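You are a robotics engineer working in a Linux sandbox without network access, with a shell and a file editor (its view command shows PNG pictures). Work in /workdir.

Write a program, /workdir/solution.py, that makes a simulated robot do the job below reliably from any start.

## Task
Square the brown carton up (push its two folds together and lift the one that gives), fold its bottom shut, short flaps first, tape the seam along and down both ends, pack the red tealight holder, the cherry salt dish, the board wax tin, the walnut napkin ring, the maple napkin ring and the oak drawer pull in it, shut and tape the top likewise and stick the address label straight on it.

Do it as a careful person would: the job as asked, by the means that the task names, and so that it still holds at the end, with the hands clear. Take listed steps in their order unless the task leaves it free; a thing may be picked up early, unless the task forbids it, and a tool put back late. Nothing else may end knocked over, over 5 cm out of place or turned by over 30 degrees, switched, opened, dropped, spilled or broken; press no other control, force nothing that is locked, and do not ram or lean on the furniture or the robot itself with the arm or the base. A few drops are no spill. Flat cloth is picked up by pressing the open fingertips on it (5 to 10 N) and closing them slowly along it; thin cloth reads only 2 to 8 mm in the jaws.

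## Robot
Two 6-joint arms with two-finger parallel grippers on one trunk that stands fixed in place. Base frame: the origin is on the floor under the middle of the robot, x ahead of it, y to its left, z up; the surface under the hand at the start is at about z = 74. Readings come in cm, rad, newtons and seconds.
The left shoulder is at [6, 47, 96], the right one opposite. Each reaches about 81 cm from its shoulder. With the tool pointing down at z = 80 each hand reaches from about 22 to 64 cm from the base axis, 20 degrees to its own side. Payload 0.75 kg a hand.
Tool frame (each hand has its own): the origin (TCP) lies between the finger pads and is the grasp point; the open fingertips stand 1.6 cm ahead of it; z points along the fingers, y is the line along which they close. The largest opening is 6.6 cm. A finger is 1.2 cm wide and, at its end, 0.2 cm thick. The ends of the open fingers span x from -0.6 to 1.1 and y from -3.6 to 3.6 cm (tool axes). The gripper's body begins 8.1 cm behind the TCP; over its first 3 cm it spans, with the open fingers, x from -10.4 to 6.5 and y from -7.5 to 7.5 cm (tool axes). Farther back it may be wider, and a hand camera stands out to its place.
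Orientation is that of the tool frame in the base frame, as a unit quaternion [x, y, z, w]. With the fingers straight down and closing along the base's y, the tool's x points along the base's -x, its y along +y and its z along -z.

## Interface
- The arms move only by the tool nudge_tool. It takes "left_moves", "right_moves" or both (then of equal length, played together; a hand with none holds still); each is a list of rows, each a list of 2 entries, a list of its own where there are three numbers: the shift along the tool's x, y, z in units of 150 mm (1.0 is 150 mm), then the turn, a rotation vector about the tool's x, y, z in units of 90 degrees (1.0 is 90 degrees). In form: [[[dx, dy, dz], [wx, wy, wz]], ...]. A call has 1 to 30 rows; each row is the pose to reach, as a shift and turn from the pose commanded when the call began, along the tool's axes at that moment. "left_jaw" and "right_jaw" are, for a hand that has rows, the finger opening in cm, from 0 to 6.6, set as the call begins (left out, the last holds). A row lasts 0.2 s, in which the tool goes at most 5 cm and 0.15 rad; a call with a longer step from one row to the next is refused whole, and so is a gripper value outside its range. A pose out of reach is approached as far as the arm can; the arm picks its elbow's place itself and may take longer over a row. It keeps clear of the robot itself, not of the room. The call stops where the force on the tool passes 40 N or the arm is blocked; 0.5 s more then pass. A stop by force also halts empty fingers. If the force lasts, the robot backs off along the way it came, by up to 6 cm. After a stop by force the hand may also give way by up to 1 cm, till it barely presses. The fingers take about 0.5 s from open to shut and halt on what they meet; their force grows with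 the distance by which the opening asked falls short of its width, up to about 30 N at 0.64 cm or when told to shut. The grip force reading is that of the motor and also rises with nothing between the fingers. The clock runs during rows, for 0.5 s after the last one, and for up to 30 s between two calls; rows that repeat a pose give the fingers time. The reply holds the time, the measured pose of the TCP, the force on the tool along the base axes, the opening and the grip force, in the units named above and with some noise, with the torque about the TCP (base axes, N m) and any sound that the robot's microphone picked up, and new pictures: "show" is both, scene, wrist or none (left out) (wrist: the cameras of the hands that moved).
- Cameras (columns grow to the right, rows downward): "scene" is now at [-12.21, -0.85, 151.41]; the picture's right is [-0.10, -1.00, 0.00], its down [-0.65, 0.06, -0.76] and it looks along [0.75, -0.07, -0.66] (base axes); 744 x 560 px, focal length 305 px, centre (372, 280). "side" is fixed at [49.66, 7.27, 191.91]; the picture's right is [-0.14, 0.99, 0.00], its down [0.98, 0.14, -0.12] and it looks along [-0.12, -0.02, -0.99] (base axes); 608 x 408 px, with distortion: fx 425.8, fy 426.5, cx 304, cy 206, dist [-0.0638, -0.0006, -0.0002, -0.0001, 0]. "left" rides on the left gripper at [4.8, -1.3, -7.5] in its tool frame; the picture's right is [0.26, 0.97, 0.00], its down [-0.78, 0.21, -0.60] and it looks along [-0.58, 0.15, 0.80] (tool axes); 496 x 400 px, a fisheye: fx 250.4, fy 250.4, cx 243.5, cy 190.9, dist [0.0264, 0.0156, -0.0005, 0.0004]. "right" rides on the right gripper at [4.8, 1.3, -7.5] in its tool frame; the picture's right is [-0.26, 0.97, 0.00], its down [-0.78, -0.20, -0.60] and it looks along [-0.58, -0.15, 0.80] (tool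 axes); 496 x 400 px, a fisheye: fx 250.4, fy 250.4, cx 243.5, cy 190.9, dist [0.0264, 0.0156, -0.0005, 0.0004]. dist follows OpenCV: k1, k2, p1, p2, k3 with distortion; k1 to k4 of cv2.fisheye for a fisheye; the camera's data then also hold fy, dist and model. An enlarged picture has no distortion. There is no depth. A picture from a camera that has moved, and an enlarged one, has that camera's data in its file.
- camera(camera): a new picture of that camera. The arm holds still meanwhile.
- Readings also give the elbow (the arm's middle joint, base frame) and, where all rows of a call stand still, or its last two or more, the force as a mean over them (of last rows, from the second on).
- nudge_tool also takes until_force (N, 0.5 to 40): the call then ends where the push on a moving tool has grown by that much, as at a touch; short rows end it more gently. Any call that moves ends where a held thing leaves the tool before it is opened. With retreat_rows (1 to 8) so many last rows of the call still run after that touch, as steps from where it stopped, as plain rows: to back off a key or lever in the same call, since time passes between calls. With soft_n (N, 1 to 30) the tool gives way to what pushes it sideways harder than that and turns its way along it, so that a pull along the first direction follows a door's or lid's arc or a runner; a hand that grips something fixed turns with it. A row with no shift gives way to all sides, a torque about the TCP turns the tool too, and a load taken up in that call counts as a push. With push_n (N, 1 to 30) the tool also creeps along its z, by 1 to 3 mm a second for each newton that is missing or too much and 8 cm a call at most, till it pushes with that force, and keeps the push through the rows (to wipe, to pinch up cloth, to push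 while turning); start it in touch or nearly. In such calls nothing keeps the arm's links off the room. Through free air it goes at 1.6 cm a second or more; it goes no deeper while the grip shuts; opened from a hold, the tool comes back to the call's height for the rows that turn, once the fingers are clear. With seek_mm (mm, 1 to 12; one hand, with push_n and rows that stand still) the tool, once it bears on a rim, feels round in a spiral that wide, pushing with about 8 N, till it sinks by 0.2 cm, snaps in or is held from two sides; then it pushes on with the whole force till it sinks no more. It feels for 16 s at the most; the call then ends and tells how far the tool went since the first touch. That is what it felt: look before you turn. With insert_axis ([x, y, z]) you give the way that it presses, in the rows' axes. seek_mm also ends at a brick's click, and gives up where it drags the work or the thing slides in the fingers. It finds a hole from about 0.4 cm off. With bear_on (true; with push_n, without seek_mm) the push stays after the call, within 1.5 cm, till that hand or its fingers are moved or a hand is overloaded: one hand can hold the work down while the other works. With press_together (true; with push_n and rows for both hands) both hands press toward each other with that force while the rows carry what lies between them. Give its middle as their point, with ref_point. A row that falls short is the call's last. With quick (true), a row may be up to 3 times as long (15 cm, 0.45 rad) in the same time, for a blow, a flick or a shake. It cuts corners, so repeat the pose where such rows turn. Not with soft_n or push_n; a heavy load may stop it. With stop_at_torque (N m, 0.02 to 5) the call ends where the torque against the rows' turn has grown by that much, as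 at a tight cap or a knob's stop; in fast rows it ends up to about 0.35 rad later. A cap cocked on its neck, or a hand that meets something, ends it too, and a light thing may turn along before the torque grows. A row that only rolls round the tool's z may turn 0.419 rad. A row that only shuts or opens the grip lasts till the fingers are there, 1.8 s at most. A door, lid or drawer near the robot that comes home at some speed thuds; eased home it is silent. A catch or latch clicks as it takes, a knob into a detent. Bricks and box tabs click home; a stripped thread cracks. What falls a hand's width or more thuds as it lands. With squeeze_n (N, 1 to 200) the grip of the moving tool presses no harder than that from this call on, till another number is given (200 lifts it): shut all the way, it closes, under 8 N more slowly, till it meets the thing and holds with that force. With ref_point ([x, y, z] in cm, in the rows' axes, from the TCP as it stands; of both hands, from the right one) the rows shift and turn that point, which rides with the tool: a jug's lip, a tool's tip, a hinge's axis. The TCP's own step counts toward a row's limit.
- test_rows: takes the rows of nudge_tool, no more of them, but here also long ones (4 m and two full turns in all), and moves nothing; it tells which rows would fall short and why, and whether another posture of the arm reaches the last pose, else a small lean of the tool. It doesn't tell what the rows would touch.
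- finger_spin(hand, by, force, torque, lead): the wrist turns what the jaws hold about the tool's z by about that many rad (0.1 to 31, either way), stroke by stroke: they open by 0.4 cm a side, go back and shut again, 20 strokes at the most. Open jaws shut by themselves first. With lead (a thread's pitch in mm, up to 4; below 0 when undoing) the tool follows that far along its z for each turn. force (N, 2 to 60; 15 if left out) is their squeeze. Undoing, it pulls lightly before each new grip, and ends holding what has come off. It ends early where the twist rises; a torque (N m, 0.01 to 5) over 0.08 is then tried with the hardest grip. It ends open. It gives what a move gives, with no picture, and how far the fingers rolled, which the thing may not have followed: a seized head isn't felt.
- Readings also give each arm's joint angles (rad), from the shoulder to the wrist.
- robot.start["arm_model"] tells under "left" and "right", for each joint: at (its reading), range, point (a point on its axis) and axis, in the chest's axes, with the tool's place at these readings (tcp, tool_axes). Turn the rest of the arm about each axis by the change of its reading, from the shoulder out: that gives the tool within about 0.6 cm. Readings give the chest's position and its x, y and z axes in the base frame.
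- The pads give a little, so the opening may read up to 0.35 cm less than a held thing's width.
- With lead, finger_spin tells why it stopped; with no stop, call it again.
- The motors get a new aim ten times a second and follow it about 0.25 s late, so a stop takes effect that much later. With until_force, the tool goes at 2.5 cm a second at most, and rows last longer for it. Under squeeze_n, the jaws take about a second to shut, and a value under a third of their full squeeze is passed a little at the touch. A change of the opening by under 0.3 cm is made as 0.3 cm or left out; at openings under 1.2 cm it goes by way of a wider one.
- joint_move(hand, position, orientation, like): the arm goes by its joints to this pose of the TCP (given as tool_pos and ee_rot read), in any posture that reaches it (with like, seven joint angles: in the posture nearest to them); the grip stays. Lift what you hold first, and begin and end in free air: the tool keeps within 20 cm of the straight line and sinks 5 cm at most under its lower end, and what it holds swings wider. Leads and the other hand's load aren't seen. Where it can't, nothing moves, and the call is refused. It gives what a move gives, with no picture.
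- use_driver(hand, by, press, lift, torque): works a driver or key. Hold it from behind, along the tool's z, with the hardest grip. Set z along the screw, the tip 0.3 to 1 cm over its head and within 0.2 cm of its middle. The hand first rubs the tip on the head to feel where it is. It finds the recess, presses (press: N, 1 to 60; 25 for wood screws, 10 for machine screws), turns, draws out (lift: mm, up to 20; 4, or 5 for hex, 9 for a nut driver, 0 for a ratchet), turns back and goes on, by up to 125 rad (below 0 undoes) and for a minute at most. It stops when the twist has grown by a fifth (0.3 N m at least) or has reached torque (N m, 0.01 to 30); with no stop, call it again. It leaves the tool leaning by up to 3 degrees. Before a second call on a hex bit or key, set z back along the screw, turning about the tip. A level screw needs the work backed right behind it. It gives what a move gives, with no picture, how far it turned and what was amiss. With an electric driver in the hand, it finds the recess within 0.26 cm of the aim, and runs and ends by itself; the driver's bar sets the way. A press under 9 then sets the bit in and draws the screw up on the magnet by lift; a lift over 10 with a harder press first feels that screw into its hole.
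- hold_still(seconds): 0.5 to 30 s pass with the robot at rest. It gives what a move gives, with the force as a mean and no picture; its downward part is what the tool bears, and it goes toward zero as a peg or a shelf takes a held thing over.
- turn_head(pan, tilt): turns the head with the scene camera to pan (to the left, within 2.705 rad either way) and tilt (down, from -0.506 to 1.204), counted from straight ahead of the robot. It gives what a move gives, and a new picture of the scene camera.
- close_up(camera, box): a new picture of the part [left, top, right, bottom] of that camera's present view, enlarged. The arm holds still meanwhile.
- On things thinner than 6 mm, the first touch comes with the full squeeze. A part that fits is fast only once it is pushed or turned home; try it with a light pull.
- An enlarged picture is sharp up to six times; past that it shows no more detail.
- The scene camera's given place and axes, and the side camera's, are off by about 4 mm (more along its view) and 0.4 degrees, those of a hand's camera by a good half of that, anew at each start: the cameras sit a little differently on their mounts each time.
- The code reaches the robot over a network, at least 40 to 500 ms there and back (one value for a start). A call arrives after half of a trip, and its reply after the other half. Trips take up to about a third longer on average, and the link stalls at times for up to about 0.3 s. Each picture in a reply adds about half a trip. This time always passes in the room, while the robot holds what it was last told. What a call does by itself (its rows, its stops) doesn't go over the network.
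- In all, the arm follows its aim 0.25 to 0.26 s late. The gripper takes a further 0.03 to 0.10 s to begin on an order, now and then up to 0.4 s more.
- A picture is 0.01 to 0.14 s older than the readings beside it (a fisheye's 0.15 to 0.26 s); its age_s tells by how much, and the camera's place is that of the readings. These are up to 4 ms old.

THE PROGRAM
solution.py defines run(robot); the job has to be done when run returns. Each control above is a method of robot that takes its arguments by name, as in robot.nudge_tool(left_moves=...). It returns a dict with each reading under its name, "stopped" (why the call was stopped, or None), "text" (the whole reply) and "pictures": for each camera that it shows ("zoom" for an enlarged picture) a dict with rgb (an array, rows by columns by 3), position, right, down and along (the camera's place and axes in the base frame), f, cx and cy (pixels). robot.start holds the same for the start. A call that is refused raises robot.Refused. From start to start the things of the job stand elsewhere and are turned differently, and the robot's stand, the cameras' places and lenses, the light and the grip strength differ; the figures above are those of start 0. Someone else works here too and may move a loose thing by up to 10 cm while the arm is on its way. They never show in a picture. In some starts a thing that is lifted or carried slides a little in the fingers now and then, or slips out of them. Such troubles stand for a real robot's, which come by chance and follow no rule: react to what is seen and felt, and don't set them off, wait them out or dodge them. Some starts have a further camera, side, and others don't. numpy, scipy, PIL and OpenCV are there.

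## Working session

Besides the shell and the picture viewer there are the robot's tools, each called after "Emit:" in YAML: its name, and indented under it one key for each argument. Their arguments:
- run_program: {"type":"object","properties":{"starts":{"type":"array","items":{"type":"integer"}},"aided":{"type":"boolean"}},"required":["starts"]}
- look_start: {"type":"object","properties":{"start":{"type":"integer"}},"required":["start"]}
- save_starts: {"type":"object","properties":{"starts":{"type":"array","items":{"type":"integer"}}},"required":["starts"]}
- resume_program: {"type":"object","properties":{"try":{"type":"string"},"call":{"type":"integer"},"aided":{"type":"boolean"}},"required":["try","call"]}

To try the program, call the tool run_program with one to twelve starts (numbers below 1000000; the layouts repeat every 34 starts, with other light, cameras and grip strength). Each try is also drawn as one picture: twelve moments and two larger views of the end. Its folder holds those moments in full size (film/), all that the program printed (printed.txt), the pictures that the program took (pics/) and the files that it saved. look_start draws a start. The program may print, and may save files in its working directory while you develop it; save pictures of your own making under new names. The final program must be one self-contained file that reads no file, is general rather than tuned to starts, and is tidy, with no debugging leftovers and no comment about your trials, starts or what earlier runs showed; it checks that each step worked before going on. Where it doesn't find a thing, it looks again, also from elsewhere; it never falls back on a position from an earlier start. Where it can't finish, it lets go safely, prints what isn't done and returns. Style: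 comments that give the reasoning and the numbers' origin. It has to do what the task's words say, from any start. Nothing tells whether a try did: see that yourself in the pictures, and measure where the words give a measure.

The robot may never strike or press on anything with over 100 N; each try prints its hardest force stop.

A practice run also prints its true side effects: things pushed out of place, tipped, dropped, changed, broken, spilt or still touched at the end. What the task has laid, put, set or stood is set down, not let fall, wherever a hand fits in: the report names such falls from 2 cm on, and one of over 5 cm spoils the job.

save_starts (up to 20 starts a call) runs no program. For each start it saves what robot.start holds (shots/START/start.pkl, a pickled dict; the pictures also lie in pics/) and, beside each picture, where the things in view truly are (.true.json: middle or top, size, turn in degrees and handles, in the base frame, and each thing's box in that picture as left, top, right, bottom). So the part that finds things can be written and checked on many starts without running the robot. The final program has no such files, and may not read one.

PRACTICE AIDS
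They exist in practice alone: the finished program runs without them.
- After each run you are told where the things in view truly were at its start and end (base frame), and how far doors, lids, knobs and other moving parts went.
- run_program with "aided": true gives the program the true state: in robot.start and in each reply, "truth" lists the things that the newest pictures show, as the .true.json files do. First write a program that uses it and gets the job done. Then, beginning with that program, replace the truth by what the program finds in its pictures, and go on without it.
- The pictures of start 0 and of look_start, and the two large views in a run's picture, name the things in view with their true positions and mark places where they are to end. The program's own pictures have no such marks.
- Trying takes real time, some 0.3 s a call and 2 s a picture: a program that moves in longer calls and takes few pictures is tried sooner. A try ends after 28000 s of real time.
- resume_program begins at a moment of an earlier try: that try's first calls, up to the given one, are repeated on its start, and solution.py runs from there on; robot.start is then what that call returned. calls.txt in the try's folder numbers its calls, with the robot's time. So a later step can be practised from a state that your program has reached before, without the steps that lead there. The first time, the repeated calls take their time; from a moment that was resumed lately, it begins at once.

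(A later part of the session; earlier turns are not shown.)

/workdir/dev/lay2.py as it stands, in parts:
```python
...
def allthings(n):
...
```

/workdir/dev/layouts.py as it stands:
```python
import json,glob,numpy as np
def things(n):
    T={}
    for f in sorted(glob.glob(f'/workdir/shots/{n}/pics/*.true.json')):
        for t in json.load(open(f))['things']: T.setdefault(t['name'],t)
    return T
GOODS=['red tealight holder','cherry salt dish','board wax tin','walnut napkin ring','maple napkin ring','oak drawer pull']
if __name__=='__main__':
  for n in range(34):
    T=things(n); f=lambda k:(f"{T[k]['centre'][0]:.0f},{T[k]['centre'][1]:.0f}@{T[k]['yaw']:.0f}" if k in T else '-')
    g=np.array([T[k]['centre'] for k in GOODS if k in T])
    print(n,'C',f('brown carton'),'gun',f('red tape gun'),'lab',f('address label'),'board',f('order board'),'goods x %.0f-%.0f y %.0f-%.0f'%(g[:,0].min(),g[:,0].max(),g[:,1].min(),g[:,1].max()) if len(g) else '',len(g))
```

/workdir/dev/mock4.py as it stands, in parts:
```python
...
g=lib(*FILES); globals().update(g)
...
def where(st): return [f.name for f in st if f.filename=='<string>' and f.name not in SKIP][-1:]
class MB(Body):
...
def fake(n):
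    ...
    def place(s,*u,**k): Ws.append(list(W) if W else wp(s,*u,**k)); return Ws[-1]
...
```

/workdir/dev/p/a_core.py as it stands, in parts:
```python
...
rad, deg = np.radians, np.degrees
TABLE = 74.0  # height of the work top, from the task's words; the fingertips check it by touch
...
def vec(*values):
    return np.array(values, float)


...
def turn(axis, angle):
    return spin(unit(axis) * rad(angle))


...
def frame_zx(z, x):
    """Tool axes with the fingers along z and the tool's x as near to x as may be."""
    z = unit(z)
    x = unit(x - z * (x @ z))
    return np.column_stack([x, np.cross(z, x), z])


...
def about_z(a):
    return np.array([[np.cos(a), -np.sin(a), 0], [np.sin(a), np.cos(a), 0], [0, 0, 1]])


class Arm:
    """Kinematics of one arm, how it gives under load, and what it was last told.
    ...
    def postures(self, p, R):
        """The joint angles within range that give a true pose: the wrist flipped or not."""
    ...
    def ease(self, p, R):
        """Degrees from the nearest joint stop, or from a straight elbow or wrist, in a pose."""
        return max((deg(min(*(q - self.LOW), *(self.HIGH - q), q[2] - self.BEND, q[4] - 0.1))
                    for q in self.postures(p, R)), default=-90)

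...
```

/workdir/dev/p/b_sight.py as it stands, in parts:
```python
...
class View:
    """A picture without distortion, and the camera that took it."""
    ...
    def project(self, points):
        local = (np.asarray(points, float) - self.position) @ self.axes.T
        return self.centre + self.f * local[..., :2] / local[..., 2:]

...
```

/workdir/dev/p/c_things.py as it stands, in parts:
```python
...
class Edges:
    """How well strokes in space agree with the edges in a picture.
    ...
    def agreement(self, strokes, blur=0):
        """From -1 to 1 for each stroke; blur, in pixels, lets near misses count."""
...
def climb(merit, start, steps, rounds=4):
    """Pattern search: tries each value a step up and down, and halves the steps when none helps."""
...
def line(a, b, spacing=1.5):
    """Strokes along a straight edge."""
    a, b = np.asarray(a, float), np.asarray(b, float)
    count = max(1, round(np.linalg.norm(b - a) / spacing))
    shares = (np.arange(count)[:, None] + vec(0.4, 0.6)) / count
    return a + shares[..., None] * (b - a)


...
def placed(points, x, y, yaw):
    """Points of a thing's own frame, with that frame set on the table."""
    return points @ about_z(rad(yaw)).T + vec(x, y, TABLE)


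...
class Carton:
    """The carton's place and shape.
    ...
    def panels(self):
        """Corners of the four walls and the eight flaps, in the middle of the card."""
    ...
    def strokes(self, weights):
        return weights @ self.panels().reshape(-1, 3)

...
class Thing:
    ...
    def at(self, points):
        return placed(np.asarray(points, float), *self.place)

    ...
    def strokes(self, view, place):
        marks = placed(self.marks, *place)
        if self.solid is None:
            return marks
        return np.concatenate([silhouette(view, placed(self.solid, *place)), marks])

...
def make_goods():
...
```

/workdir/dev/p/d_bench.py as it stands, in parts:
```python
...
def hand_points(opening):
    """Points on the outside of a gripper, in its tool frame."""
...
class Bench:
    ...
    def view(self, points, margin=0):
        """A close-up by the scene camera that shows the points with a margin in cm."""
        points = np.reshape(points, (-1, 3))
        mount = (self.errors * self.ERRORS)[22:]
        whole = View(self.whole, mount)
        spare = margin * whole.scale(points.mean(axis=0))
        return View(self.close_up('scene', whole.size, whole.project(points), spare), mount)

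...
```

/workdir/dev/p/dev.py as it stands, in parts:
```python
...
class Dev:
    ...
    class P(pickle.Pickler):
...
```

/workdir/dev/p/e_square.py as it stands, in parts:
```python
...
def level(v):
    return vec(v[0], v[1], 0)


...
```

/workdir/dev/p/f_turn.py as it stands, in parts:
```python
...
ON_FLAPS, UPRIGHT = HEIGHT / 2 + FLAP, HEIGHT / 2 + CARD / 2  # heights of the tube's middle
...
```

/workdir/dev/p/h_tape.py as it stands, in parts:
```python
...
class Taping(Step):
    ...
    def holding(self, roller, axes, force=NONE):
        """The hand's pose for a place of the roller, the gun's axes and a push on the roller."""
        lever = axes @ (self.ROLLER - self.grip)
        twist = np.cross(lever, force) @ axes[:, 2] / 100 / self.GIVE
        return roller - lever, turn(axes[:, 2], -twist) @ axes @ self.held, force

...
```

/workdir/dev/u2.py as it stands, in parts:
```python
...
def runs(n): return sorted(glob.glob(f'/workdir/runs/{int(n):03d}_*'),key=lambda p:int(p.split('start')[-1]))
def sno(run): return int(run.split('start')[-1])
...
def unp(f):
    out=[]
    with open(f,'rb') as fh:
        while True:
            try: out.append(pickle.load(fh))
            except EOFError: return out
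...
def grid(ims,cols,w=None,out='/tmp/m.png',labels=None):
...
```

```bash
cd /workdir; for d in $(ls -d runs/076_* runs/077_* runs/078_* | sort -V); do echo "## $d"; grep -E "short 149|short free|long 35|long 60" $d/log.txt | sed -E 's/ C [0-9.,-]+//; s/ t90//; s/^ +\[[0-9]+\] //' | cut -c1-90 | paste - - - - | sed -E 's/\| lag/|/g; s/short |long //g; s/ fnan bnan//g' ; done
```

```text
## runs/076_start0
149: b l151 r146 | -0.1,-0.1,-0.0 -0.2,-0.1,0.6 y-25 w90	free: b l89 r86 f-2 b-1 | -0.0,-0.0,0.1 0.0,0.1,-0.0 y-26 w88	35: b l89 r86 f33 b35 | 0.7,0.3,0.1 0.1,-0.3,-0.3 y-28 w90	60: b l89 r88 f57 b58 | 0.5,0.5,0.0 0.0,-0.2,-0.2 y-28 w90
## runs/076_start5
149: b l154 r147 | -0.1,0.1,-0.1 0.0,-0.2,0.2 y-28 w86	free: b l97 r98 f-1 b-1 | -0.1,-0.1,0.0 -0.0,0.1,0.0 y-31 w88	35: b l93 r89 f35 b32 | 0.7,0.4,0.0 0.1,-0.2,-0.2 y-31 w88	60: b l91 r89 f58 b58 | 0.5,0.4,-0.1 0.1,-0.1,-0.1 y-31 w88
## runs/076_start27
149: b l153 r148 | -0.2,0.1,-0.1 0.0,-0.1,0.2 y-27 w86	free: b l98 r98 f-1 b-1 | -0.1,0.0,0.1 -0.1,-0.1,0.2 y-30 w88	35: b l90 r88 f36 b32 | 0.7,0.5,0.1 0.1,-0.1,-0.2 y-30 w88	60: b l90 r89 f58 b56 | 0.6,0.4,0.1 0.0,-0.2,-0.2 y-31 w88
## runs/077_start5
149: t l139 r139 | 0.8,-0.1,0.5 -0.8,0.6,0.0 y-29 w89	free: t l82 r83 f-49 b-48 | -0.0,-0.0,0.1 -0.1,0.1,0.1 y-30 w89	35: t l83 r83 f25 b25 | 1.9,1.6,0.4 -0.1,-0.4,0.1 y-32 w89	60: t l88 r88 f58 b58 | 0.4,0.4,-0.1 -0.2,-0.2,-0.2 y-29 w89
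## runs/078_start1
149: b l154 r150 | -0.2,0.1,-0.1 0.0,-0.2,0.2 y-27 w90	free: b l92 r89 f-1 b-2 | -0.1,0.0,-0.0 -0.1,0.0,0.0 y-27 w88	35: b l92 r89 f36 b31 | 0.8,0.6,0.1 0.2,-0.2,-0.2 y-28 w88	60: b l92 r89 f59 b58 | 0.5,0.5,-0.2 0.1,-0.2,-0.3 y-28 w88
149: t l139 r139 | 0.7,-0.2,0.5 -0.9,0.7,0.1 y-29 w89	free: t l82 r82 f-49 b-48 | -0.3,0.0,0.1 0.0,0.1,0.1 y-30 w89	35: t l83 r83 f25 b25 | 1.9,1.6,0.4 -0.0,-0.5,0.3 y-32 w89	60: t l88 r88 f58 b59 | 0.3,0.4,-0.1 -0.1,-0.2,-0.2 y-30 w89
## runs/078_start2
149: b l152 r147 | -0.3,0.2,-0.1 -0.2,0.1,0.2 y-28 w86	free: b l97 r97 f-0 b-0 | 0.1,-0.0,-0.1 -0.0,-0.1,-0.2 y-30 w88	35: b l91 r88 f34 b35 | 0.6,0.5,-0.3 -0.0,-0.1,-0.1 y-31 w88	60: b l90 r89 f60 b59 | 0.6,0.5,-0.3 0.0,-0.1,-0.3 y-31 w88
149: t l139 r139 | 0.8,-0.0,0.4 -0.8,0.7,0.2 y-29 w88	free: t l82 r82 f-49 b-49 | -0.2,-0.1,0.2 -0.2,0.1,-0.1 y-29 w88	35: t l83 r83 f25 b24 | 1.8,1.6,0.4 -0.1,-0.5,0.3 y-32 w88	60: t l88 r88 f59 b57 | 0.5,0.5,-0.0 -0.2,-0.2,-0.4 y-31 w88
## runs/078_start3
149: b l148 r154 | -0.2,-0.0,0.1 0.1,-0.2,0.2 y-26 w91	free: b l88 r91 f-2 b-2 | 0.1,0.1,0.2 0.2,-0.0,0.1 y-27 w89	35: b l88 r91 f34 b34 | 0.8,0.5,0.0 0.2,-0.1,-0.2 y-28 w90	60: b l88 r91 f57 b58 | 0.6,0.4,-0.1 0.1,-0.2,-0.1 y-28 w90
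## runs/078_start4
149: b l153 r148 | -0.2,0.1,-0.2 -0.1,-0.2,0.3 y-26 w90	free: b l91 r88 f-2 b-2 | -0.0,0.1,-0.1 -0.0,-0.1,0.0 y-26 w89	35: b l91 r88 f35 b33 | 0.7,0.4,-0.1 0.1,-0.2,-0.2 y-27 w89	60: b l91 r88 f59 b58 | 0.7,0.5,-0.2 0.1,0.0,-0.2 y-27 w90
149: t l139 r139 | 0.7,-0.1,0.3 -0.8,0.7,0.2 y-30 w91	free: t l82 r82 f-48 b-49 | -0.1,0.0,0.1 -0.1,0.0,0.1 y-31 w91	35: t l83 r83 f24 b23 | 2.4,1.7,0.4 -0.5,-0.4,-0.3 y-35 w90	
## runs/078_start7
149: b l153 r151 | -0.2,0.0,-0.1 0.1,-0.1,0.1 y-27 w91	free: b l91 r90 f-2 b-2 | 0.0,-0.0,0.1 -0.1,-0.0,-0.0 y-28 w88	35: b l91 r90 f36 b33 | 0.6,0.5,-0.0 0.1,-0.1,-0.3 y-28 w88	60: b l91 r90 f59 b57 | 0.6,0.5,-0.1 0.0,-0.1,-0.3 y-28 w89
149: t l139 r139 | 0.7,-0.1,0.5 -0.9,0.7,0.1 y-29 w90	free: t l83 r83 f-48 b-49 | -0.2,0.1,0.0 -0.1,0.1,0.1 y-29 w90	35: t l83 r83 f24 b23 | 2.3,1.9,0.2 -0.4,-0.5,-0.3 y-33 w90	
## runs/078_start8
149: b l155 r148 | -0.2,0.2,-0.1 -0.0,-0.1,0.2 y-26 w88	free: b l98 r98 f-2 b-1 | -0.2,0.1,0.3 -0.1,0.1,0.1 y-27 w88	35: b l92 r88 f36 b34 | 0.6,0.3,-0.1 0.1,-0.2,-0.2 y-28 w88	60: b l92 r89 f60 b57 | 0.6,0.3,-0.1 0.1,-0.1,-0.3 y-28 w88
## runs/078_start9
149: b l152 r149 | -0.1,0.1,-0.1 -0.1,-0.1,0.2 y-26 w90	free: b l90 r88 f-2 b-2 | -0.1,0.0,0.1 -0.1,-0.0,-0.0 y-26 w88	35: b l90 r88 f35 b33 | 0.7,0.4,0.1 0.1,-0.1,-0.2 y-28 w88	60: b l90 r88 f58 b57 | 0.5,0.4,-0.1 -0.0,-0.1,-0.2 y-28 w89
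149: t l139 r139 | 0.7,-0.2,0.4 -0.8,0.5,0.2 y-30 w90	free: t l82 r82 f-49 b-49 | -0.1,-0.0,-0.1 -0.1,0.2,0.1 y-30 w90	35: t l83 r83 f24 b23 | 2.4,1.8,0.3 -0.6,-0.4,-0.3 y-35 w90	
## runs/078_start10
149: b l151 r154 | -0.1,0.1,-0.0 0.0,-0.2,0.0 y-25 w92	free: b l89 r91 f-2 b-2 | -0.2,0.1,0.1 0.2,-0.1,-0.1 y-26 w89	35: b l89 r91 f36 b34 | 0.7,0.5,-0.1 0.1,-0.1,-0.3 y-26 w89	60: b l89 r91 f58 b57 | 0.7,0.5,-0.1 -0.1,-0.2,-0.2 y-26 w89
149: t l139 r139 | 0.8,-0.1,0.4 -0.6,0.6,0.2 y-29 w91	free: t l82 r82 f-48 b-48 | -0.0,-0.1,-0.1 0.1,0.2,-0.1 y-30 w91	35: t l83 r83 f25 b24 | 2.1,1.5,0.4 -0.5,-0.3,0.2 y-36 w90	60: t l88 r88 f55 b61 | 0.7,0.4,-0.2 -0.2,-0.0,-0.1 y-37 w90
## runs/078_start11
149: b l151 r149 | -0.1,0.1,-0.0 0.0,-0.1,0.2 y-29 w86	free: b l97 r98 f-1 b-1 | 0.2,0.1,0.0 -0.0,0.0,0.1 y-31 w88	35: b l90 r89 f36 b32 | 0.8,0.5,0.1 0.0,-0.1,-0.2 y-31 w88	60: b l89 r89 f59 b56 | 0.6,0.4,0.0 0.0,-0.2,-0.2 y-31 w88
149: t l139 r139 | 0.7,-0.1,0.4 -0.9,0.7,0.1 y-29 w89	free: t l82 r82 f-48 b-48 | -0.1,-0.0,0.0 -0.2,0.1,0.0 y-30 w89	35: t l83 r83 f24 b24 | 2.3,1.6,0.2 -0.5,-0.3,0.0 y-35 w90	60: t l88 r88 f55 b61 | 0.8,0.4,-0.2 -0.3,-0.2,-0.3 y-36 w90
## runs/078_start12
149: b l153 r150 | -0.1,-0.0,0.0 0.3,-0.2,0.4 y-26 w88	free: b l99 r100 f-1 b-1 | 0.1,0.1,-0.3 -0.1,-0.1,0.1 y-27 w88	35: b l91 r90 f34 b37 | 0.5,0.2,0.0 -0.0,-0.1,-0.2 y-28 w88	60: b l91 r90 f58 b60 | 0.5,0.3,-0.2 -0.1,-0.0,-0.2 y-28 w88
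```

```bash
cd /workdir/dev; cat u2.py; cat mock4.py; cat p/x2.py
```

```text
"""helpers for runs of the new-style program"""
import sys,glob,json,os,pickle
sys.path.insert(0,'/workdir/dev/p')
import numpy as np, cv2
from PIL import Image
np.set_printoptions(precision=2, suppress=True, linewidth=200)
def lib(*files):
    g={}; exec('\n'.join(open('/workdir/dev/p/'+f).read() for f in files),g); return g
def runs(n): return sorted(glob.glob(f'/workdir/runs/{int(n):03d}_*'),key=lambda p:int(p.split('start')[-1]))
def sno(run): return int(run.split('start')[-1])
def loadp(path):
    path=path.replace('.png',''); d=json.load(open(path+'.json'))
    for k in ('position','right','down','along','dist'):
        if k in d: d[k]=np.array(d[k],float)
    d['rgb']=np.array(Image.open(path+'.png').convert('RGB')); return d
def unp(f):
    out=[]
    with open(f,'rb') as fh:
        while True:
            try: out.append(pickle.load(fh))
            except EOFError: return out
def shots(run):
    """[(record, path)] of the program's own pictures"""
    fs=[f for f in sorted(glob.glob(run+'/pics/*.png'),key=lambda f:int(os.path.basename(f).split('_')[0])) if not os.path.basename(f).startswith('000')]
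    rs=unp(run+'/pics.pkl'); return list(zip(rs,fs[-len(rs):]))
def grid(ims,cols,w=None,out='/tmp/m.png',labels=None):
    ims=[np.array(Image.open(i).convert('RGB')) if isinstance(i,str) else i for i in ims]
    ims=[np.dstack([i]*3) if i.ndim==2 else i for i in ims]
    if w: ims=[cv2.resize(i,(w,int(i.shape[0]*w/i.shape[1])),interpolation=cv2.INTER_AREA) for i in ims]
    H=max(i.shape[0] for i in ims); W=max(i.shape[1] for i in ims); o=np.zeros((H*((len(ims)+cols-1)//cols),W*cols,3),np.uint8)
    for k,i in enumerate(ims):
        i=np.ascontiguousarray(i.astype(np.uint8))
        if labels: cv2.putText(i,str(labels[k]),(3,15),0,0.5,(255,255,0),1,cv2.LINE_AA)
        o[k//cols*H:k//cols*H+i.shape[0],k%cols*W:k%cols*W+i.shape[1]]=i
    Image.fromarray(o).save(out)
"""kinematic dry run of the whole job: python3 mock4.py [layouts] ; W=x,y,yaw env forces the work place"""
from u2 import *
import traceback,re; from lay2 import allthings
FILES=sorted(f for f in os.listdir('/workdir/dev/p') if f[1]=='_' and f.endswith('.py'))
g=lib(*FILES); globals().update(g)
for k in set(re.findall(r'\b(log\w*)\(',''.join(open('/workdir/dev/p/'+f).read() for f in FILES)))-{'log1p'}: g[k]=lambda *a,**k:''
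SKIP=('hands','reach','rise','fly','run','roll','go','move','plan','shift','jaws','<listcomp>','<genexpr>','press','release','arc','posture','swing')
def where(st): return [f.name for f in st if f.filename=='<string>' and f.name not in SKIP][-1:]
class MB(Body):
    def __init__(s):
        s.left,s.right=s.arms=Arm('left',1),Arm('right',-1); s.heard=[]; s.held=5; s.rec=[]; s.tag=''; s.w={'left':6.6,'right':6.6}; s.calls=0
        for a in s.arms: a.q=a.posture(*park(a),like=a.NATURAL); a.aim=park(a)+(NONE,); a.sent=a.chain(a.q)[:2]
    def call(s,c,**k): s.calls+=1; return dict(stopped=None,text='')
    def joints(s,a): return a.q,NONE
    def angles(s,a): return a.q
    def opening(s,a): return max(s.w[a.name],{"tape1":2.17,"tape2":2.17,"pack":s.held}.get(s.tag,0))
    def move(s,*a,**k):
        for h in s.w: s.w[h]=k.get(h+'_jaw',s.w[h])
        return Body.move(s,*a,**k)
    def swing(s,arm,*a,**k):
        q0=arm.q; Body.swing(s,arm,*a,**k); tag=s.tag+'.sw_'+''.join(where(traceback.extract_stack())); p0,p1=arm.true_pose(q0)[0],arm.aim[0]; dev=0; low=0
        for t in np.linspace(0,1,15):
            q=q0+(arm.q-q0)*t; P=arm.true_pose(q); u=unit(p1-p0+1e-6); d=P[0]-p0; dev=max(dev,np.linalg.norm(d-u*np.clip(d@u,0,np.linalg.norm(p1-p0)))); low=max(low,min(p0[2],p1[2])-P[0][2])
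            qq=q.copy(); qq[4]=max(abs(q[4]),.3)*np.sign(q[4]+1e-9)
            s.rec.append((tag,{a:((P+(NONE,),qq) if a is arm else (a.aim,a.q))+(s.w[a.name],0) for a in s.arms},[arm],s.bench.carton,s.gone[:]))
        s.swings=getattr(s,'swings',[])+[(tag,round(dev),round(low))]
    def plan(s,ways,*a):
        rows=Body.plan(s,ways,*a); tag=s.tag+'.'+''.join(where(traceback.extract_stack()))
        for r in rows: s.rec.append((tag,{a:(r[a][1:3] if a in r else (a.aim,a.q))+(s.w[a.name],a.torques(r[a][2])[0][1]*(r[a][3][1]<0) if a in r and a.load else 0) for a in s.arms},list(r),s.bench.carton,s.gone[:]))
        return rows
def fake(n):
    T=allthings(n); B=Bench(MB()); B.body.bench=B; B.body.gone=[]; B.front=28 if n in (1,5,8,9) or n>11 else 23.5; B.back=68
    pl=lambda k,off=vec(0,0,0),d=0:np.r_[(vec(*T[k]['centre'])+about_z(rad(T[k]['yaw']))@off)[:2],T[k]['yaw']+d]
    for w in B.goods: w.place=pl(w.name) if w.name in T else vec(99,99,0)
    B.board.place=pl('order board') if 'order board' in T else np.r_[np.mean([w.place[:2] for w in B.goods if w.place[0]<99],axis=0),T['red tealight holder']['yaw']+90]
    B.label.place=pl('address label',d=90); B.gun.place=pl('red tape gun',vec(3.5,.9,0)) if 'red tape gun' in T else vec(B.label.place[0]-6,B.label.place[1]+20,0)
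    if os.path.exists(f'/workdir/dev/fronts/{n}'):
        d=eval(open(f'/workdir/dev/fronts/{n}').read()); B.front,B.back=d['front'],d['back']
        for t in [B.gun,B.board,B.label]+B.goods: t.place=vec(*d[t.name])
    B.carton=Carton(list(pl('brown carton',8*X))+FLAT); B.see_carton=B.spot=lambda *a,**k:None
    return B
Squaring.feel_table=lambda s:(s.reach(s.fold_poses(s.carton,(.6,1.8),10),left_jaw=0,right_jaw=0),s.hands([s.fold_poses(s.carton,(.6,1.8),.3)]),1)
Squaring.squeeze=lambda s,h:(s.hands([s.fold_poses(s.carton,(0,0),.3)]),1)
_pick=Packing.pick
def pick(s,ware,*a): s.body.held=np.ptp(ware.solid[:,0]); s.body.gone.append(ware); return _pick(s,ware,*a)
Packing.pick=pick
def panel_gap(c,P):
    q=c.panels(); a,b=q[:,1]-q[:,0],q[:,3]-q[:,0]; d=P[:,None]-q[:,0]
    s=np.clip((d*a).sum(-1)/(a*a).sum(-1),0,1); t=np.clip((d*b).sum(-1)/(b*b).sum(-1),0,1)
    return np.linalg.norm(d-s[...,None]*a-t[...,None]*b,axis=-1).min()-0.17
def report(B,lim=dict(room=0.7,hands=1.4,lim=3,q5=8,deck=1.0,table=1.0,wall=2,tau=-0.2,box=1.5)):
    out={}
    for tag,row,moved,c,gone in B.body.rec:
        P={}
        for a,((p,R,F),q,w,tau) in row.items():
            el,wr=a.chain(q)[2:4]; P[a]=np.r_[p+hand_points(w)@R.T,[el+(wr-el)*t-3*Z for t in np.linspace(0,1,8)]]
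            o=out.setdefault(tag,{k:99 for k in lim})
            if a in moved:
                skip=gone+([B.gun] if tag[:4]=='tape' else [])+([B.label] if tag=='label.take' else [])
                new=dict(room=min([t.distance(P[a]).min() for t in [B.gun,B.label]+B.goods if t not in skip]+[(B.back-P[a][:,0]+99*(P[a][:,1]>25)+99*(P[a][:,1]<-30)).min()]),
                    deck=np.maximum(P[a][:,0]-18,P[a][:,2]-83).min(),table=P[a][16:,2].min()-74,lim=deg(np.minimum(q-a.LOW,a.HIGH-q)).min(),q5=deg(abs(q[4])),wall=P[a][:,1].min()+65,tau=11-tau,
                    box=panel_gap(c,P[a]) if ('retire' in tag or 'sw_' in tag) and tag[:5] not in('squar','stand') else 99)
                for k in new: o[k]=min(o[k],new[k])
        a,b=P.values(); o['hands']=min(o['hands'],np.linalg.norm(a[:,None]-b,axis=2).min())
    return '; '.join(t[:14]+' '+' '.join(f'{k}={v:.1f}' for k,v in o.items() if v<lim[k]) for t,o in out.items() if any(v<lim[k] for k,v in o.items()))
def dry(n,W=None,only=None):
    B=fake(n); e=''; Ws=[]
    wp=Turning.free_place
    def place(s,*u,**k): Ws.append(list(W) if W else wp(s,*u,**k)); return Ws[-1]
    Turning.free_place=place
    for tag,f in steps(B):
        B.body.tag=tag
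        try: f()
        except Trouble as t:
            e+=f' !{tag}.{"".join(where(traceback.extract_tb(t.__traceback__)))}: {t}'
            for a in B.body.arms: a.q=a.posture(*park(a),like=a.NATURAL); a.aim=park(a)+(NONE,); a.sent=a.chain(a.q)[:2]; a.load=[]
            if tag in('square','stand','over'): break
    Turning.free_place=wp
    return f'{n} {np.array(Ws).ravel().round().astype(int).tolist()} {report(B)}{e}'.replace('. ',' ')
if __name__=='__main__':
    from multiprocessing import Pool
    with Pool(2) as p:
        for r in p.imap(dry,[int(a) for a in sys.argv[1:]] or range(34)): print(r)
def run(robot): drive(robot)
```

```bash
cd /workdir/dev; cat > /tmp/t5.py <<'EOF'
import sys; sys.path.insert(0,'/workdir/dev')
from mock4 import *
def dense(w):
    pts=[]
    for z in np.linspace(1.6,-7.5,14):
        x0=np.interp(-z,[-1.6,1.4,3.2,5],[-.2,-1.3,-2.1,-2.9]); x1=np.interp(-z,[-1.6,1.4,3.2,5],[.9,1.5,2.1,2.9]); y=np.interp(-z,[-1.6,1.4,3.2,5],[.15,1.5,2.4,2.8])
        pts+=[(x,s*(w/2+y),z) for x in (x0,x1) for s in(1,-1)]
    nf=len(pts)
    for xs,ys,zs in (((-3,3),np.linspace(-7.6,7.6,9),(-7.5,-10)),((4.3,6.3),(-2.3,0,2.3),(-7.3,-9.5)),((-6,-9,-11.5),(-2.3,0,2.3),(-8.3,-12.5)),((-3.5,0,3.5),(-3.5,0,3.5),(-14,-17,-20))):
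        pts+=list(itertools.product(xs,ys,zs))
    return np.array(pts),nf
c=Carton([36,-.7,-30,90,-48,0,-48,0]+[90]*4,UPRIGHT); arm=Arm('left',1)
def gaps(P):
    q=c.panels()[:8]; a,b=q[:,1]-q[:,0],q[:,3]-q[:,0]; d=P[:,None]-q[:,0]
    s=np.clip((d*a).sum(-1)/(a*a).sum(-1),0,1); t=np.clip((d*b).sum(-1)/(b*b).sum(-1),0,1)
    nrm=np.cross(a,b); nrm/=np.linalg.norm(nrm,axis=1,keepdims=True); nrm*=np.sign(((c.centre+6*Z-q.mean(1))*nrm).sum(1))[:,None]
    r=d-s[...,None]*a-t[...,None]*b; D=np.linalg.norm(r,axis=-1); ins=(s>0)&(s<1)&(t>0)&(t<1)&((r*nrm).sum(-1)<0)&(D<3)
    return (np.where(ins,-D,D)-.17).min(0)
for along,across,w,leans in ((8.56,2.9,4.88,(18,24,27,30)),(8.56,-2.9,4.88,(18,24,27,30)),(-8.9,-2.9,4.16,(24,27,30,33)),(-8.9,-1.5,4.16,(30,)),(-6,2.9,5.4,(18,)),(8.9,-2.9,4.16,(27,30)),(-8.56,2.9,4.88,(27,)),(-8.56,-2.9,4.88,(27,))):
  for lean in leans:
   for roll in (18,12):
    side=-1 if along>0 else 1; R=turn(c.e,roll*np.sign(across))@turn(c.n,side*lean)@frame_zx(-Z,-side*c.e)
    slot=level(c.centre+along*c.e+across*c.n)+(TABLE+.7+1.9+.45*w*np.sin(rad(roll))+.1)*Z; p=slot-.7*R[:,2]
    H,nf=dense(w+.8); P=p+H@R.T; g=gaps(P); blk=P[nf:][np.argmin(P[nf:,2])]
    wr=np.linalg.norm(p-20*R[:,2]-arm.shoulder)
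    print(along,across,lean,roll,'walls',g[:4].round(1),'flaps',g[4:].round(1),f'low body e={(blk-c.centre)@c.e:.1f} n={(blk-c.centre)@c.n:.1f} z={blk[2]-74:.1f} wrist {wr:.1f} ease {arm.ease(p,R):.0f}')
EOF
python3 /tmp/t5.py
```

```text
8.56 2.9 18 18 walls [0.8 1.3 1.1 4.7] flaps [ 0.9 -1.1  1.3  4.5] low body e=-5.2 n=-0.8 z=7.4 wrist 59.8 ease 1
8.56 2.9 18 12 walls [1.6 1.3 0.5 4.8] flaps [ 1.6 -1.1  0.2  4.5] low body e=-5.2 n=-0.4 z=7.6 wrist 58.8 ease 5
8.56 2.9 24 18 walls [1.  1.3 1.  3.7] flaps [ 1.  -0.1  0.9  3.7] low body e=-5.6 n=-0.4 z=6.0 wrist 57.9 ease 8
8.56 2.9 24 12 walls [1.7 1.3 0.4 3.7] flaps [ 1.7 -0.1 -0.3  3.7] low body e=-5.6 n=-0.1 z=6.1 wrist 57.0 ease 11
8.56 2.9 27 18 walls [1.  1.2 0.9 3.3] flaps [1.  0.5 0.6 3.3] low body e=-5.8 n=-0.2 z=5.3 wrist 57.0 ease 10
8.56 2.9 27 12 walls [1.7 1.2 0.4 3.3] flaps [ 1.7  0.5 -0.6  3.3] low body e=-5.8 n=0.1 z=5.4 wrist 56.1 ease 13
8.56 2.9 30 18 walls [1.  1.2 0.6 3. ] flaps [0.9 1.  0.3 3. ] low body e=-5.9 n=0.1 z=4.6 wrist 56.1 ease 12
8.56 2.9 30 12 walls [ 1.7  1.2 -1.2  3. ] flaps [ 1.7  1.  -0.9  3.1] low body e=-5.9 n=0.2 z=4.7 wrist 55.2 ease 14
8.56 -2.9 18 18 walls [1.1 1.3 0.8 4.7] flaps [ 1.3 -1.1  0.9  4.5] low body e=-5.2 n=0.8 z=7.4 wrist 56.9 ease 11
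8.56 -2.9 18 12 walls [0.5 1.3 1.6 4.8] flaps [ 0.2 -1.1  1.6  4.5] low body e=-5.2 n=0.4 z=7.6 wrist 57.7 ease 9
8.56 -2.9 24 18 walls [1.  1.3 1.  3.7] flaps [ 0.9 -0.1  1.   3.7] low body e=-5.6 n=0.4 z=6.0 wrist 55.2 ease 15
8.56 -2.9 24 12 walls [0.4 1.3 1.7 3.7] flaps [-0.3 -0.1  1.7  3.7] low body e=-5.6 n=0.1 z=6.1 wrist 56.0 ease 13
8.56 -2.9 27 18 walls [0.9 1.2 1.  3.3] flaps [0.6 0.5 1.  3.3] low body e=-5.8 n=0.2 z=5.3 wrist 54.4 ease 16
8.56 -2.9 27 12 walls [0.4 1.2 1.7 3.3] flaps [-0.6  0.5  1.7  3.3] low body e=-5.8 n=-0.1 z=5.4 wrist 55.2 ease 15
8.56 -2.9 30 18 walls [0.6 1.2 1.  3. ] flaps [0.3 1.  0.9 3. ] low body e=-5.9 n=-0.1 z=4.6 wrist 53.6 ease 17
8.56 -2.9 30 12 walls [-1.2  1.2  1.7  3. ] flaps [-0.9  1.   1.7  3.1] low body e=-5.9 n=-0.2 z=4.7 wrist 54.4 ease 16
-8.9 -2.9 24 18 walls [1.1 4.  1.  0.9] flaps [ 0.8  4.   1.  -0.4] low body e=5.3 n=0.4 z=5.9 wrist 54.6 ease 16
-8.9 -2.9 24 12 walls [0.8 4.  1.7 0.9] flaps [-0.3  4.   1.7 -0.4] low body e=5.3 n=0.1 z=6.1 wrist 55.4 ease 14
-8.9 -2.9 27 18 walls [0.8 3.7 1.  0.9] flaps [0.5 3.7 0.9 0.1] low body e=5.4 n=0.2 z=5.2 wrist 55.6 ease 13
-8.9 -2.9 27 12 walls [0.7 3.7 1.7 0.9] flaps [-0.6  3.7  1.7  0.1] low body e=5.4 n=-0.1 z=5.3 wrist 56.4 ease 12
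-8.9 -2.9 30 18 walls [0.5 3.3 0.9 0.9] flaps [0.2 3.4 0.8 0.6] low body e=5.6 n=-0.1 z=4.5 wrist 56.5 ease 11
-8.9 -2.9 30 12 walls [-1.2  3.3  1.7  0.9] flaps [-0.9  3.4  1.7  0.6] low body e=5.6 n=-0.2 z=4.6 wrist 57.3 ease 9
-8.9 -2.9 33 18 walls [0.3 3.1 0.8 0.9] flaps [-0.1  3.3  0.8  1.2] low body e=5.6 n=-0.3 z=3.8 wrist 57.4 ease 7
-8.9 -2.9 33 12 walls [-1.2  3.1  1.7  0.9] flaps [-1.2  3.5  1.8  1.2] low body e=5.6 n=-0.4 z=3.9 wrist 58.2 ease 5
-8.9 -1.5 30 18 walls [ 1.2  3.3 -0.4  0.9] flaps [ 1.2  3.4 -0.1  0.6] low body e=5.6 n=1.3 z=4.5 wrist 55.9 ease 12
-8.9 -1.5 30 12 walls [0.2 3.3 0.3 0.9] flaps [0.3 3.4 0.4 0.6] low body e=5.6 n=1.2 z=4.6 wrist 56.7 ease 10
-6 2.9 18 18 walls [0.8 2.4 0.8 2.4] flaps [0.9 2.  1.1 1.5] low body e=7.7 n=-0.8 z=7.5 wrist 58.2 ease 7
-6 2.9 18 12 walls [1.6 2.5 0.3 2.5] flaps [1.6 2.  0.3 1.5] low body e=7.7 n=-0.4 z=7.6 wrist 57.3 ease 11
8.9 -2.9 27 18 walls [0.8 0.9 1.  3.7] flaps [0.5 0.1 0.9 3.7] low body e=-5.4 n=0.2 z=5.2 wrist 54.7 ease 15
8.9 -2.9 27 12 walls [0.7 0.9 1.7 3.7] flaps [-0.6  0.1  1.7  3.7] low body e=-5.4 n=-0.1 z=5.3 wrist 55.5 ease 14
8.9 -2.9 30 18 walls [0.5 0.9 0.9 3.3] flaps [0.2 0.6 0.8 3.4] low body e=-5.6 n=-0.1 z=4.5 wrist 53.9 ease 16
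8.9 -2.9 30 12 walls [-1.2  0.9  1.7  3.3] flaps [-0.9  0.6  1.7  3.4] low body e=-5.6 n=-0.2 z=4.6 wrist 54.7 ease 15
-8.56 2.9 27 18 walls [1.  3.3 0.9 1.2] flaps [1.  3.3 0.6 0.5] low body e=5.8 n=-0.2 z=5.3 wrist 58.4 ease 5
-8.56 2.9 27 12 walls [1.7 3.3 0.4 1.2] flaps [ 1.7  3.3 -0.6  0.5] low body e=5.8 n=0.1 z=5.4 wrist 57.5 ease 9
-8.56 -2.9 27 18 walls [0.9 3.3 1.  1.2] flaps [0.6 3.3 1.  0.5] low body e=5.8 n=0.2 z=5.3 wrist 55.9 ease 13
-8.56 -2.9 27 12 walls [0.4 3.3 1.7 1.2] flaps [-0.6  3.3  1.7  0.5] low body e=5.8 n=-0.1 z=5.4 wrist 56.7 ease 11
```

```bash
cd /workdir/dev; cat lay2.py | head -30; grep -E "TROUBLE|\] x|out of reach|stopped" ../runs/078_start3/log.txt ../runs/078_start12/log.txt ../runs/078_start2/log.txt ../runs/078_start11/log.txt | cut -c1-420; cat > /tmp/t6.py <<'EOF'
import sys; sys.path.insert(0,'/workdir/dev')
from mock4 import *
for n in range(34):
    B=fake(n); T=Taping(B); gun=B.gun; lying=about_z(rad(gun.place[2])); p,R,_=T.holding(gun.at(T.ROLLER),lying)
    P=p+hand_points(5)@R.T; arm=B.body.right
    qs=[deg(min(arm.postures(p+h*Z,R),key=lambda q:-q[4]))[3:].round() if arm.postures(p+h*Z,R) else None for h in (0,5,14)]
    print(n,'*' if 'red tape gun' in allthings(n) or os.path.exists(f'fronts/{n}') else '?',gun.place.round(1),f'deck {np.maximum(P[:,0]-18,P[:,2]-83).min():.1f}',*qs)
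EOF
python3 /tmp/t6.py
```

```text
import sys; sys.path.insert(0,'/workdir/dev')
from layouts import *
from u2 import *
def allthings(n):
    T=things(n)
    for k in (n+34,n+68,n+102):
        for a,b in things(k).items(): T.setdefault(a,b)
    for r in glob.glob(f'/workdir/runs/07*_start{n}'):
        try:
            for a,b in unp(r+'/pics.pkl')[1]['truth'].items(): T.setdefault(a,b)
        except Exception: pass
    if 'brown carton' not in T:
        t=T['brown carton back wall']; ax=-np.array(t['axis']); yaw=np.degrees(np.arctan2(ax[1],ax[0]))-90; u=np.array([np.cos(np.radians(yaw)),np.sin(np.radians(yaw)),0])
        T['brown carton']=dict(centre=list(np.array(t['centre'])-16*u),yaw=yaw)
    return T
if __name__=='__main__':
    S=2.6; ims=[]; names=set()
    for n in range(34):
        im=np.full((int(75*S),int(130*S),3),255,np.uint8)
        P=lambda x,y:(int((65-y)*S),int((90-x)*S))
        for v in range(20,100,10): cv2.line(im,P(v,80),P(v,-80),(235,235,235))
        for v in range(-60,80,10): cv2.line(im,P(0,v),P(100,v),(235,235,235) if v else (180,180,180))
        def rect(c,yaw,s,col):
            a=np.radians(yaw); u=np.array([np.cos(a),np.sin(a)]); v=np.array([-u[1],u[0]]); c=np.array(c[:2])
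            cv2.polylines(im,[np.array([P(*(c+i*u*s[0]/2+j*v*s[1]/2)) for i,j in((1,1),(1,-1),(-1,-1),(-1,1))])],True,col,1,cv2.LINE_AA)
        T=allthings(n); names|=set(T)
        for k in GOODS:
            if k in T: cv2.circle(im,P(*T[k]['centre'][:2]),int(2.6*S),(0,150,0),1,cv2.LINE_AA)
        for k,t in T.items():
            if k not in GOODS and 'carton' not in k and 'size' in t and 'centre' in t: rect(t['centre'],t['yaw'],t['size'],(255,0,0) if 'gun' in k else (0,0,255))
../runs/078_start3/log.txt:  [145] right hand out of reach, approached as far as the arm can: row 1 (row 1: the arm would meet the robot's body; short by 1.3 cm and 0.017 rad)
../runs/078_start3/log.txt:TROUBLE [145] a hand fell short of its way ['run', 'take_gun', 'go', 'move']
../runs/078_start3/log.txt:[145] x | l tip=32.4,2.7,92.4 e=0.0,0.0,0.0 F=1,-1,17 w=6.53 | r tip=31.4,-31.9,79.3 e=0.0,0.0,0.0 F=0,1,1 w=4.99
../runs/078_start12/log.txt:TROUBLE [135] the right wrist would flip near [ 42. -43.  78.] ['run', 'take_gun', 'go', 'move']
../runs/078_start12/log.txt:[135] x | l tip=32.4,2.6,92.4 e=-0.0,0.0,0.1 F=-2,2,16 w=6.47 | r tip=42.8,-43.6,74.7 e=0.0,0.0,-0.2 F=-4,-1,4 w=2.17
../runs/078_start2/log.txt:TROUBLE [371] joint_move was refused: it found no way there; nothing moved ['run', 'stick', 'swing', 'call']
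../runs/078_start2/log.txt:[371] x | l tip=24.8,44.0,102.3 e=-0.2,0.0,-0.1 F=0,-0,1 w=0.0 | r tip=49.6,-43.6,95.7 e=-0.0,-0.0,0.2 F=1,-0,-3 w=0.0
../runs/078_start11/log.txt:TROUBLE [378] joint_move was refused: it found no way there; nothing moved ['run', 'stick', 'swing', 'call']
../runs/078_start11/log.txt:[378] x | l tip=25.0,44.3,102.3 e=-0.0,0.3,-0.1 F=0,-0,0 w=0.0 | r tip=36.4,-54.0,95.5 e=-0.1,-0.1,-0.1 F=-0,-1,-3 w=0.0
0 * [ 46.9 -26.1   4.8] deck 3.7 [-106.   16.  -44.] [-70.  16. -82.] [ -33.   30. -122.]
1 * [ 51.3 -26.6 357.9] deck 7.8 [-83.  18. -64.] [-59.  21. -89.] [ -34.   33. -117.]
2 * [ 47.1 -27.8 352.5] deck 3.3 [-85.  22. -51.] [-63.  25. -75.] [ -38.   37. -103.]
3 * [ 39.7 -28.6   5.1] deck -1.6 [-124.   22.  -20.] [-86.  18. -60.] [ -36.   32. -114.]
4 * [ 46.4 -26.1  -0.2] deck 3.0 [-95.  19. -48.] [-67.  21. -77.] [ -36.   34. -111.]
5 * [ 53.9 -26.6 355. ] deck 10.3 [-72.  19. -74.] [-53.  23. -94.] [ -33.   35. -117.]
6 * [ 47.8 -30.9  -9. ] deck 4.0 [-91.  21. -48.] [-66.  23. -75.] [ -38.   36. -107.]
7 * [ 47.6 -27.7 350. ] deck 3.8 [-79.  24. -54.] [-60.  27. -75.] [ -38.   39. -101.]
8 * [ 51.5 -22.6   2. ] deck 8.2 [-76.  18. -72.] [-55.  21. -95.] [ -32.   34. -120.]
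9 * [ 52.6 -29.2 354.8] deck 8.9 [-83.  18. -64.] [-58.  21. -90.] [ -33.   33. -118.]
10 * [ 48.1 -29.1 351.8] deck 4.3 [-86.  21. -51.] [-63.  24. -76.] [ -38.   36. -106.]
11 * [ 44.9 -26.7 351.5] deck 1.1 [-82.  24. -48.] [-62.  28. -70.] [-39.  40. -97.]
12 * [ 51.2 -41.2  -0.5] deck 7.8 [-159.   11.  -14.] [-81.   4. -92.] [ -11.   22. -163.]
13 ? [ 42.2 -31.4   0. ] deck -1.1 [-122.   21.  -23.] [-85.  18. -62.] [ -36.   31. -115.]
14 ? [ 43.7 -21.    0. ] deck 0.4 [-80.  23. -54.] [-60.  27. -75.] [ -38.   39. -101.]
15 ? [ 44.1 -40.8   0. ] deck 0.8 [-164.   20.   -5.] [-131.    7.  -39.] [ -14.   23. -158.]
16 ? [ 39.1 -28.3   0. ] deck -2.1 [-109.   23.  -25.] [-77.  23. -60.] [ -39.   37. -102.]
17 ? [ 36.5 -22.5   0. ] deck -4.7 [-85.  26. -37.] [-64.  30. -60.] [-40.  43. -90.]
18 ? [ 43.7 -31.    0. ] deck 0.4 [-120.   20.  -27.] [-82.  17. -66.] [ -35.   30. -117.]
19 ? [ 42.1 -35.6   0. ] deck -1.2 [-142.   22.  -12.] [-100.   14.  -55.] [ -30.   28. -129.]
20 ? [ 44.9 -38.1   0. ] deck 1.6 [-152.   19.  -11.] [-108.    9.  -56.] [ -22.   24. -144.]
21 ? [ 37.  -36.5   0. ] deck -4.2 [-144.   28.   -2.] [-103.   16.  -47.] [ -30.   33. -124.]
22 ? [ 60.2 -29.6   0. ] deck 16.9 [ -59.   13. -101.] [ -39.   18. -123.] [ -22.   31. -141.]
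23 ? [ 50.  -34.4   0. ] deck 6.7 [-126.   13.  -34.] [-76.  11. -85.] [ -26.   25. -137.]
24 ? [ 35.5 -23.4   0. ] deck -5.3 [-87.  27. -33.] [-65.  30. -58.] [-40.  44. -88.]
25 ? [ 43.2 -31.    0. ] deck -0.1 [-120.   20.  -26.] [-83.  17. -65.] [ -35.   31. -116.]
26 ? [ 49.6 -27.8   0. ] deck 6.3 [-96.  16. -53.] [-65.  18. -86.] [ -33.   31. -120.]
27 * [ 46.6 -26.2  -0.2] deck 3.3 [-95.  19. -48.] [-67.  21. -78.] [ -36.   33. -112.]
28 ? [ 47.  -41.7   0. ] deck 3.7 [-167.   16.   -6.] [-130.    5.  -44.] [ -10.   21. -165.]
29 ? [ 48.9 -39.1   0. ] deck 5.6 [-153.   14.  -15.] [-96.   6. -73.] [ -17.   22. -154.]
30 ? [ 57.9 -30.    0. ] deck 14.6 [-72.  12. -88.] [ -45.   17. -116.] [ -24.   30. -138.]
31 ? [ 41.7 -30.2   0. ] deck -1.6 [-117.   21.  -25.] [-81.  19. -63.] [ -37.   33. -111.]
32 ? [ 41.8 -23.    0. ] deck -1.5 [-88.  23. -45.] [-65.  26. -70.] [ -39.   39. -100.]
33 ? [ 48.7 -26.    0. ] deck 5.4 [-91.  18. -55.] [-64.  20. -84.] [ -35.   33. -116.]
```

```bash
cd /workdir/dev; cat > /tmp/t7.py <<'EOF'
import sys; sys.path.insert(0,'/workdir/dev')
from u2 import *
for r in runs(76)+runs(77)+runs(78)+runs(74)+runs(73):
    try: P=unp(r+'/pics.pkl')
    except Exception: continue
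    out=[]
    for a,b in zip(P,P[1:]):
        for k,t in b['truth'].items():
            if k in a['truth'] and 'centre' in t and 'carton' not in k:
                d=np.subtract(t['centre'],a['truth'][k]['centre'])
                if np.linalg.norm(d[:2])>1.5 and abs(d[2])<0.3+1*('gun' in k) and t['centre'][2]<79 and (np.linalg.norm(d)<12): out.append(f"{k[-12:]}@{a['n']}-{b['n']} {d.round(1)}")
    print(r[-12:],out)
EOF
python3 /tmp/t7.py; ls ../runs/078_start1; head -c 1500 ../runs/078_start1/printed.txt
```

```text
s/076_start0 []
s/076_start5 []
/076_start27 []
s/077_start5 ['oard wax tin@217-229 [ 1.6 -7.2  0. ]']
s/078_start1 []
s/078_start2 ['ry salt dish@253-262 [0.5 1.6 0. ]']
s/078_start3 []
s/078_start4 []
s/078_start7 [' napkin ring@270-272 [ 0.1 -7.2  0. ]']
s/078_start8 []
s/078_start9 [' napkin ring@238-240 [-3.1  7.7  0. ]']
/078_start10 ['ry salt dish@300-315 [0.9 1.5 0. ]', ' napkin ring@300-315 [0.2 1.8 0. ]']
/078_start11 ['ry salt dish@312-327 [0.7 1.5 0. ]', ' napkin ring@312-327 [-0.2  2.1  0. ]', ' drawer pull@312-327 [-0.7  1.6  0. ]']
/078_start12 []
s/073_start0 []
s/073_start5 []
s/073_start6 []
/073_start11 []
calls.txt
ck_label.pkl
ck_over.pkl
ck_pack.pkl
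ck_seen.pkl
ck_shut1.pkl
ck_shut2.pkl
ck_spread.pkl
ck_square.pkl
ck_stand.pkl
ck_tape1.pkl
ck_tape2.pkl
film
film.png
log.txt
moves.pkl
pics
pics.pkl
places.txt
printed.txt
solution.py
views.pkl
```

```bash
cd /workdir/dev; cat > /tmp/t8.py <<'EOF'
import sys; sys.path.insert(0,'/workdir/dev')
from mock4 import *
ims=[];L=[]
for r in runs(78):
    try: V=unp(r+'/views.pkl')
    except Exception: continue
    o=[]
    for v in V:
        if not v['tag'].startswith('ware'): continue
        w=[t for t in make_goods() if t.name==v['tag'][5:]][0]; view=View(v); E=Edges(view); w.place=v['places'][w.name]; t=v['truth'][w.name]
        pl=w.place
        for blur,step in ((8,.4),(3,.2),(1,.1)):
            x,y,yaw=pl; own=(w.strokes(view,pl)-vec(x,y,TABLE))@about_z(rad(yaw))
            pl,top=climb(lambda at:E.agreement(placed(own,*at),blur).mean(),pl,[step,step,5*step*bool(w.period)],3)
        o.append(f"{w.name.split()[0][:3]} s{(w.place[:2]-t['centre'][:2]).round(1)} h{(pl[:2]-t['centre'][:2]).round(1)} {top:.2f}".replace(' ]',']').replace('[ ','['))
        if sno(r) in(7,9):
            im=v['rgb'].copy()
            for a,b in view.project(w.strokes(view,pl)): cv2.line(im,tuple(a.astype(int)),tuple(b.astype(int)),(0,255,0),2)
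            ims.append(im); L.append(f'{top:.2f}')
    if o: print(sno(r),' | '.join(o))
grid(ims,5,260,labels=L)
EOF
python3 /tmp/t8.py
```

```text
1 che s[-0.7  0.2] h[-0.6  0.2] 0.89 | red s[-0.7  0.4] h[-0.3  0.2] 0.87 | boa s[-0.7  0.3] h[-0.8  0.5] 0.87 | wal s[-0.8  0.3] h[-0.5  0.3] 0.80 | oak s[-0.7  0.4] h[-0.4  0.3] 0.63 | map s[-0.7  0.4] h[-0.9  0.5] 0.89
2 che s[0. -0.] h[0.2 -0.1] 0.89 | red s[0.  -0.2] h[0.2 -0.2] 0.84 | boa s[-0.1 -0.2] h[0.  -0.3] 0.91 | wal s[0.  -0.1] h[0.2 -0.1] 0.80 | oak s[0.1 -0.1] h[0.2 -0.2] 0.62 | map s[-0.  -0.1] h[0.  -0.2] 0.90
4 che s[-0.2 -0.] h[-0.1  0.2] 0.53 | red s[-0.2 -0.] h[-0.2  0.1] 0.77 | boa s[-0.2 -0.] h[-0.5 -0.] 0.62 | wal s[-0.3 -0.] h[-0.2  0.1] 0.52 | oak s[-0.2 -0.] h[-0.  0.] 0.51 | map s[-0.2  0.] h[-0.4  0.] 0.52
7 che s[0.2 0.6] h[-0.   0.4] 0.75 | red s[0.2 0.6] h[0.  0.3] 0.87 | boa s[0.2 0.5] h[0.4 0.4] 0.92 | wal s[0.2 0.7] h[0.  0.7] 0.72 | oak s[0.3 0.6] h[0.1 0.3] 0.59 | map s[0.1 7.8] h[-1.7  6.] 0.12 | map s[0.2 0.6] h[0.4 0.4] 0.80
8 che s[0.3 -0.4] h[0.1 -0.4] 0.89 | red s[0.2 -0.3] h[-0.1 -0.2] 0.78
9 che s[0.  -0.1] h[-0.1 -0.1] 0.81 | red s[0.  -0.1] h[-0.  -0.2] 0.88 | boa s[0.1 -0.1] h[0.1 -0.1] 0.91 | wal s[3.2 -7.8] h[3.3 -8.] 0.01 | wal s[0.1 -0.1] h[-0.1 -0.2] 0.78 | oak s[0.2 -0.1] h[0.  -0.3] 0.62 | map s[0.1 -0.1] h[-0.1 -0.1] 0.88
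10 che s[0.3 -0.4] h[0.2 -0.4] 0.61 | red s[0.2 -0.4] h[0.1 -0.4] 0.86 | boa s[0.2 -0.5] h[0.2 -0.3] 0.84 | wal s[0.3 -0.4] h[0.3 -0.4] 0.58 | oak s[0.4 -0.5] h[0.3 -0.5] 0.60 | map s[0.3 -0.4] h[0.3 -0.3] 0.77
11 che s[-0.2  0.4] h[-0.4  0.4] 0.89 | red s[-0.2  0.3] h[-0.3  0.2] 0.87 | boa s[-0.2  0.4] h[-0.   0.7] 0.91 | wal s[-0.2  0.3] h[-0.4  0.5] 0.82 | oak s[-0.1  0.4] h[-0.1  0.2] 0.67 | map s[-0.2  0.3] h[-0.2  0.6] 0.89
```

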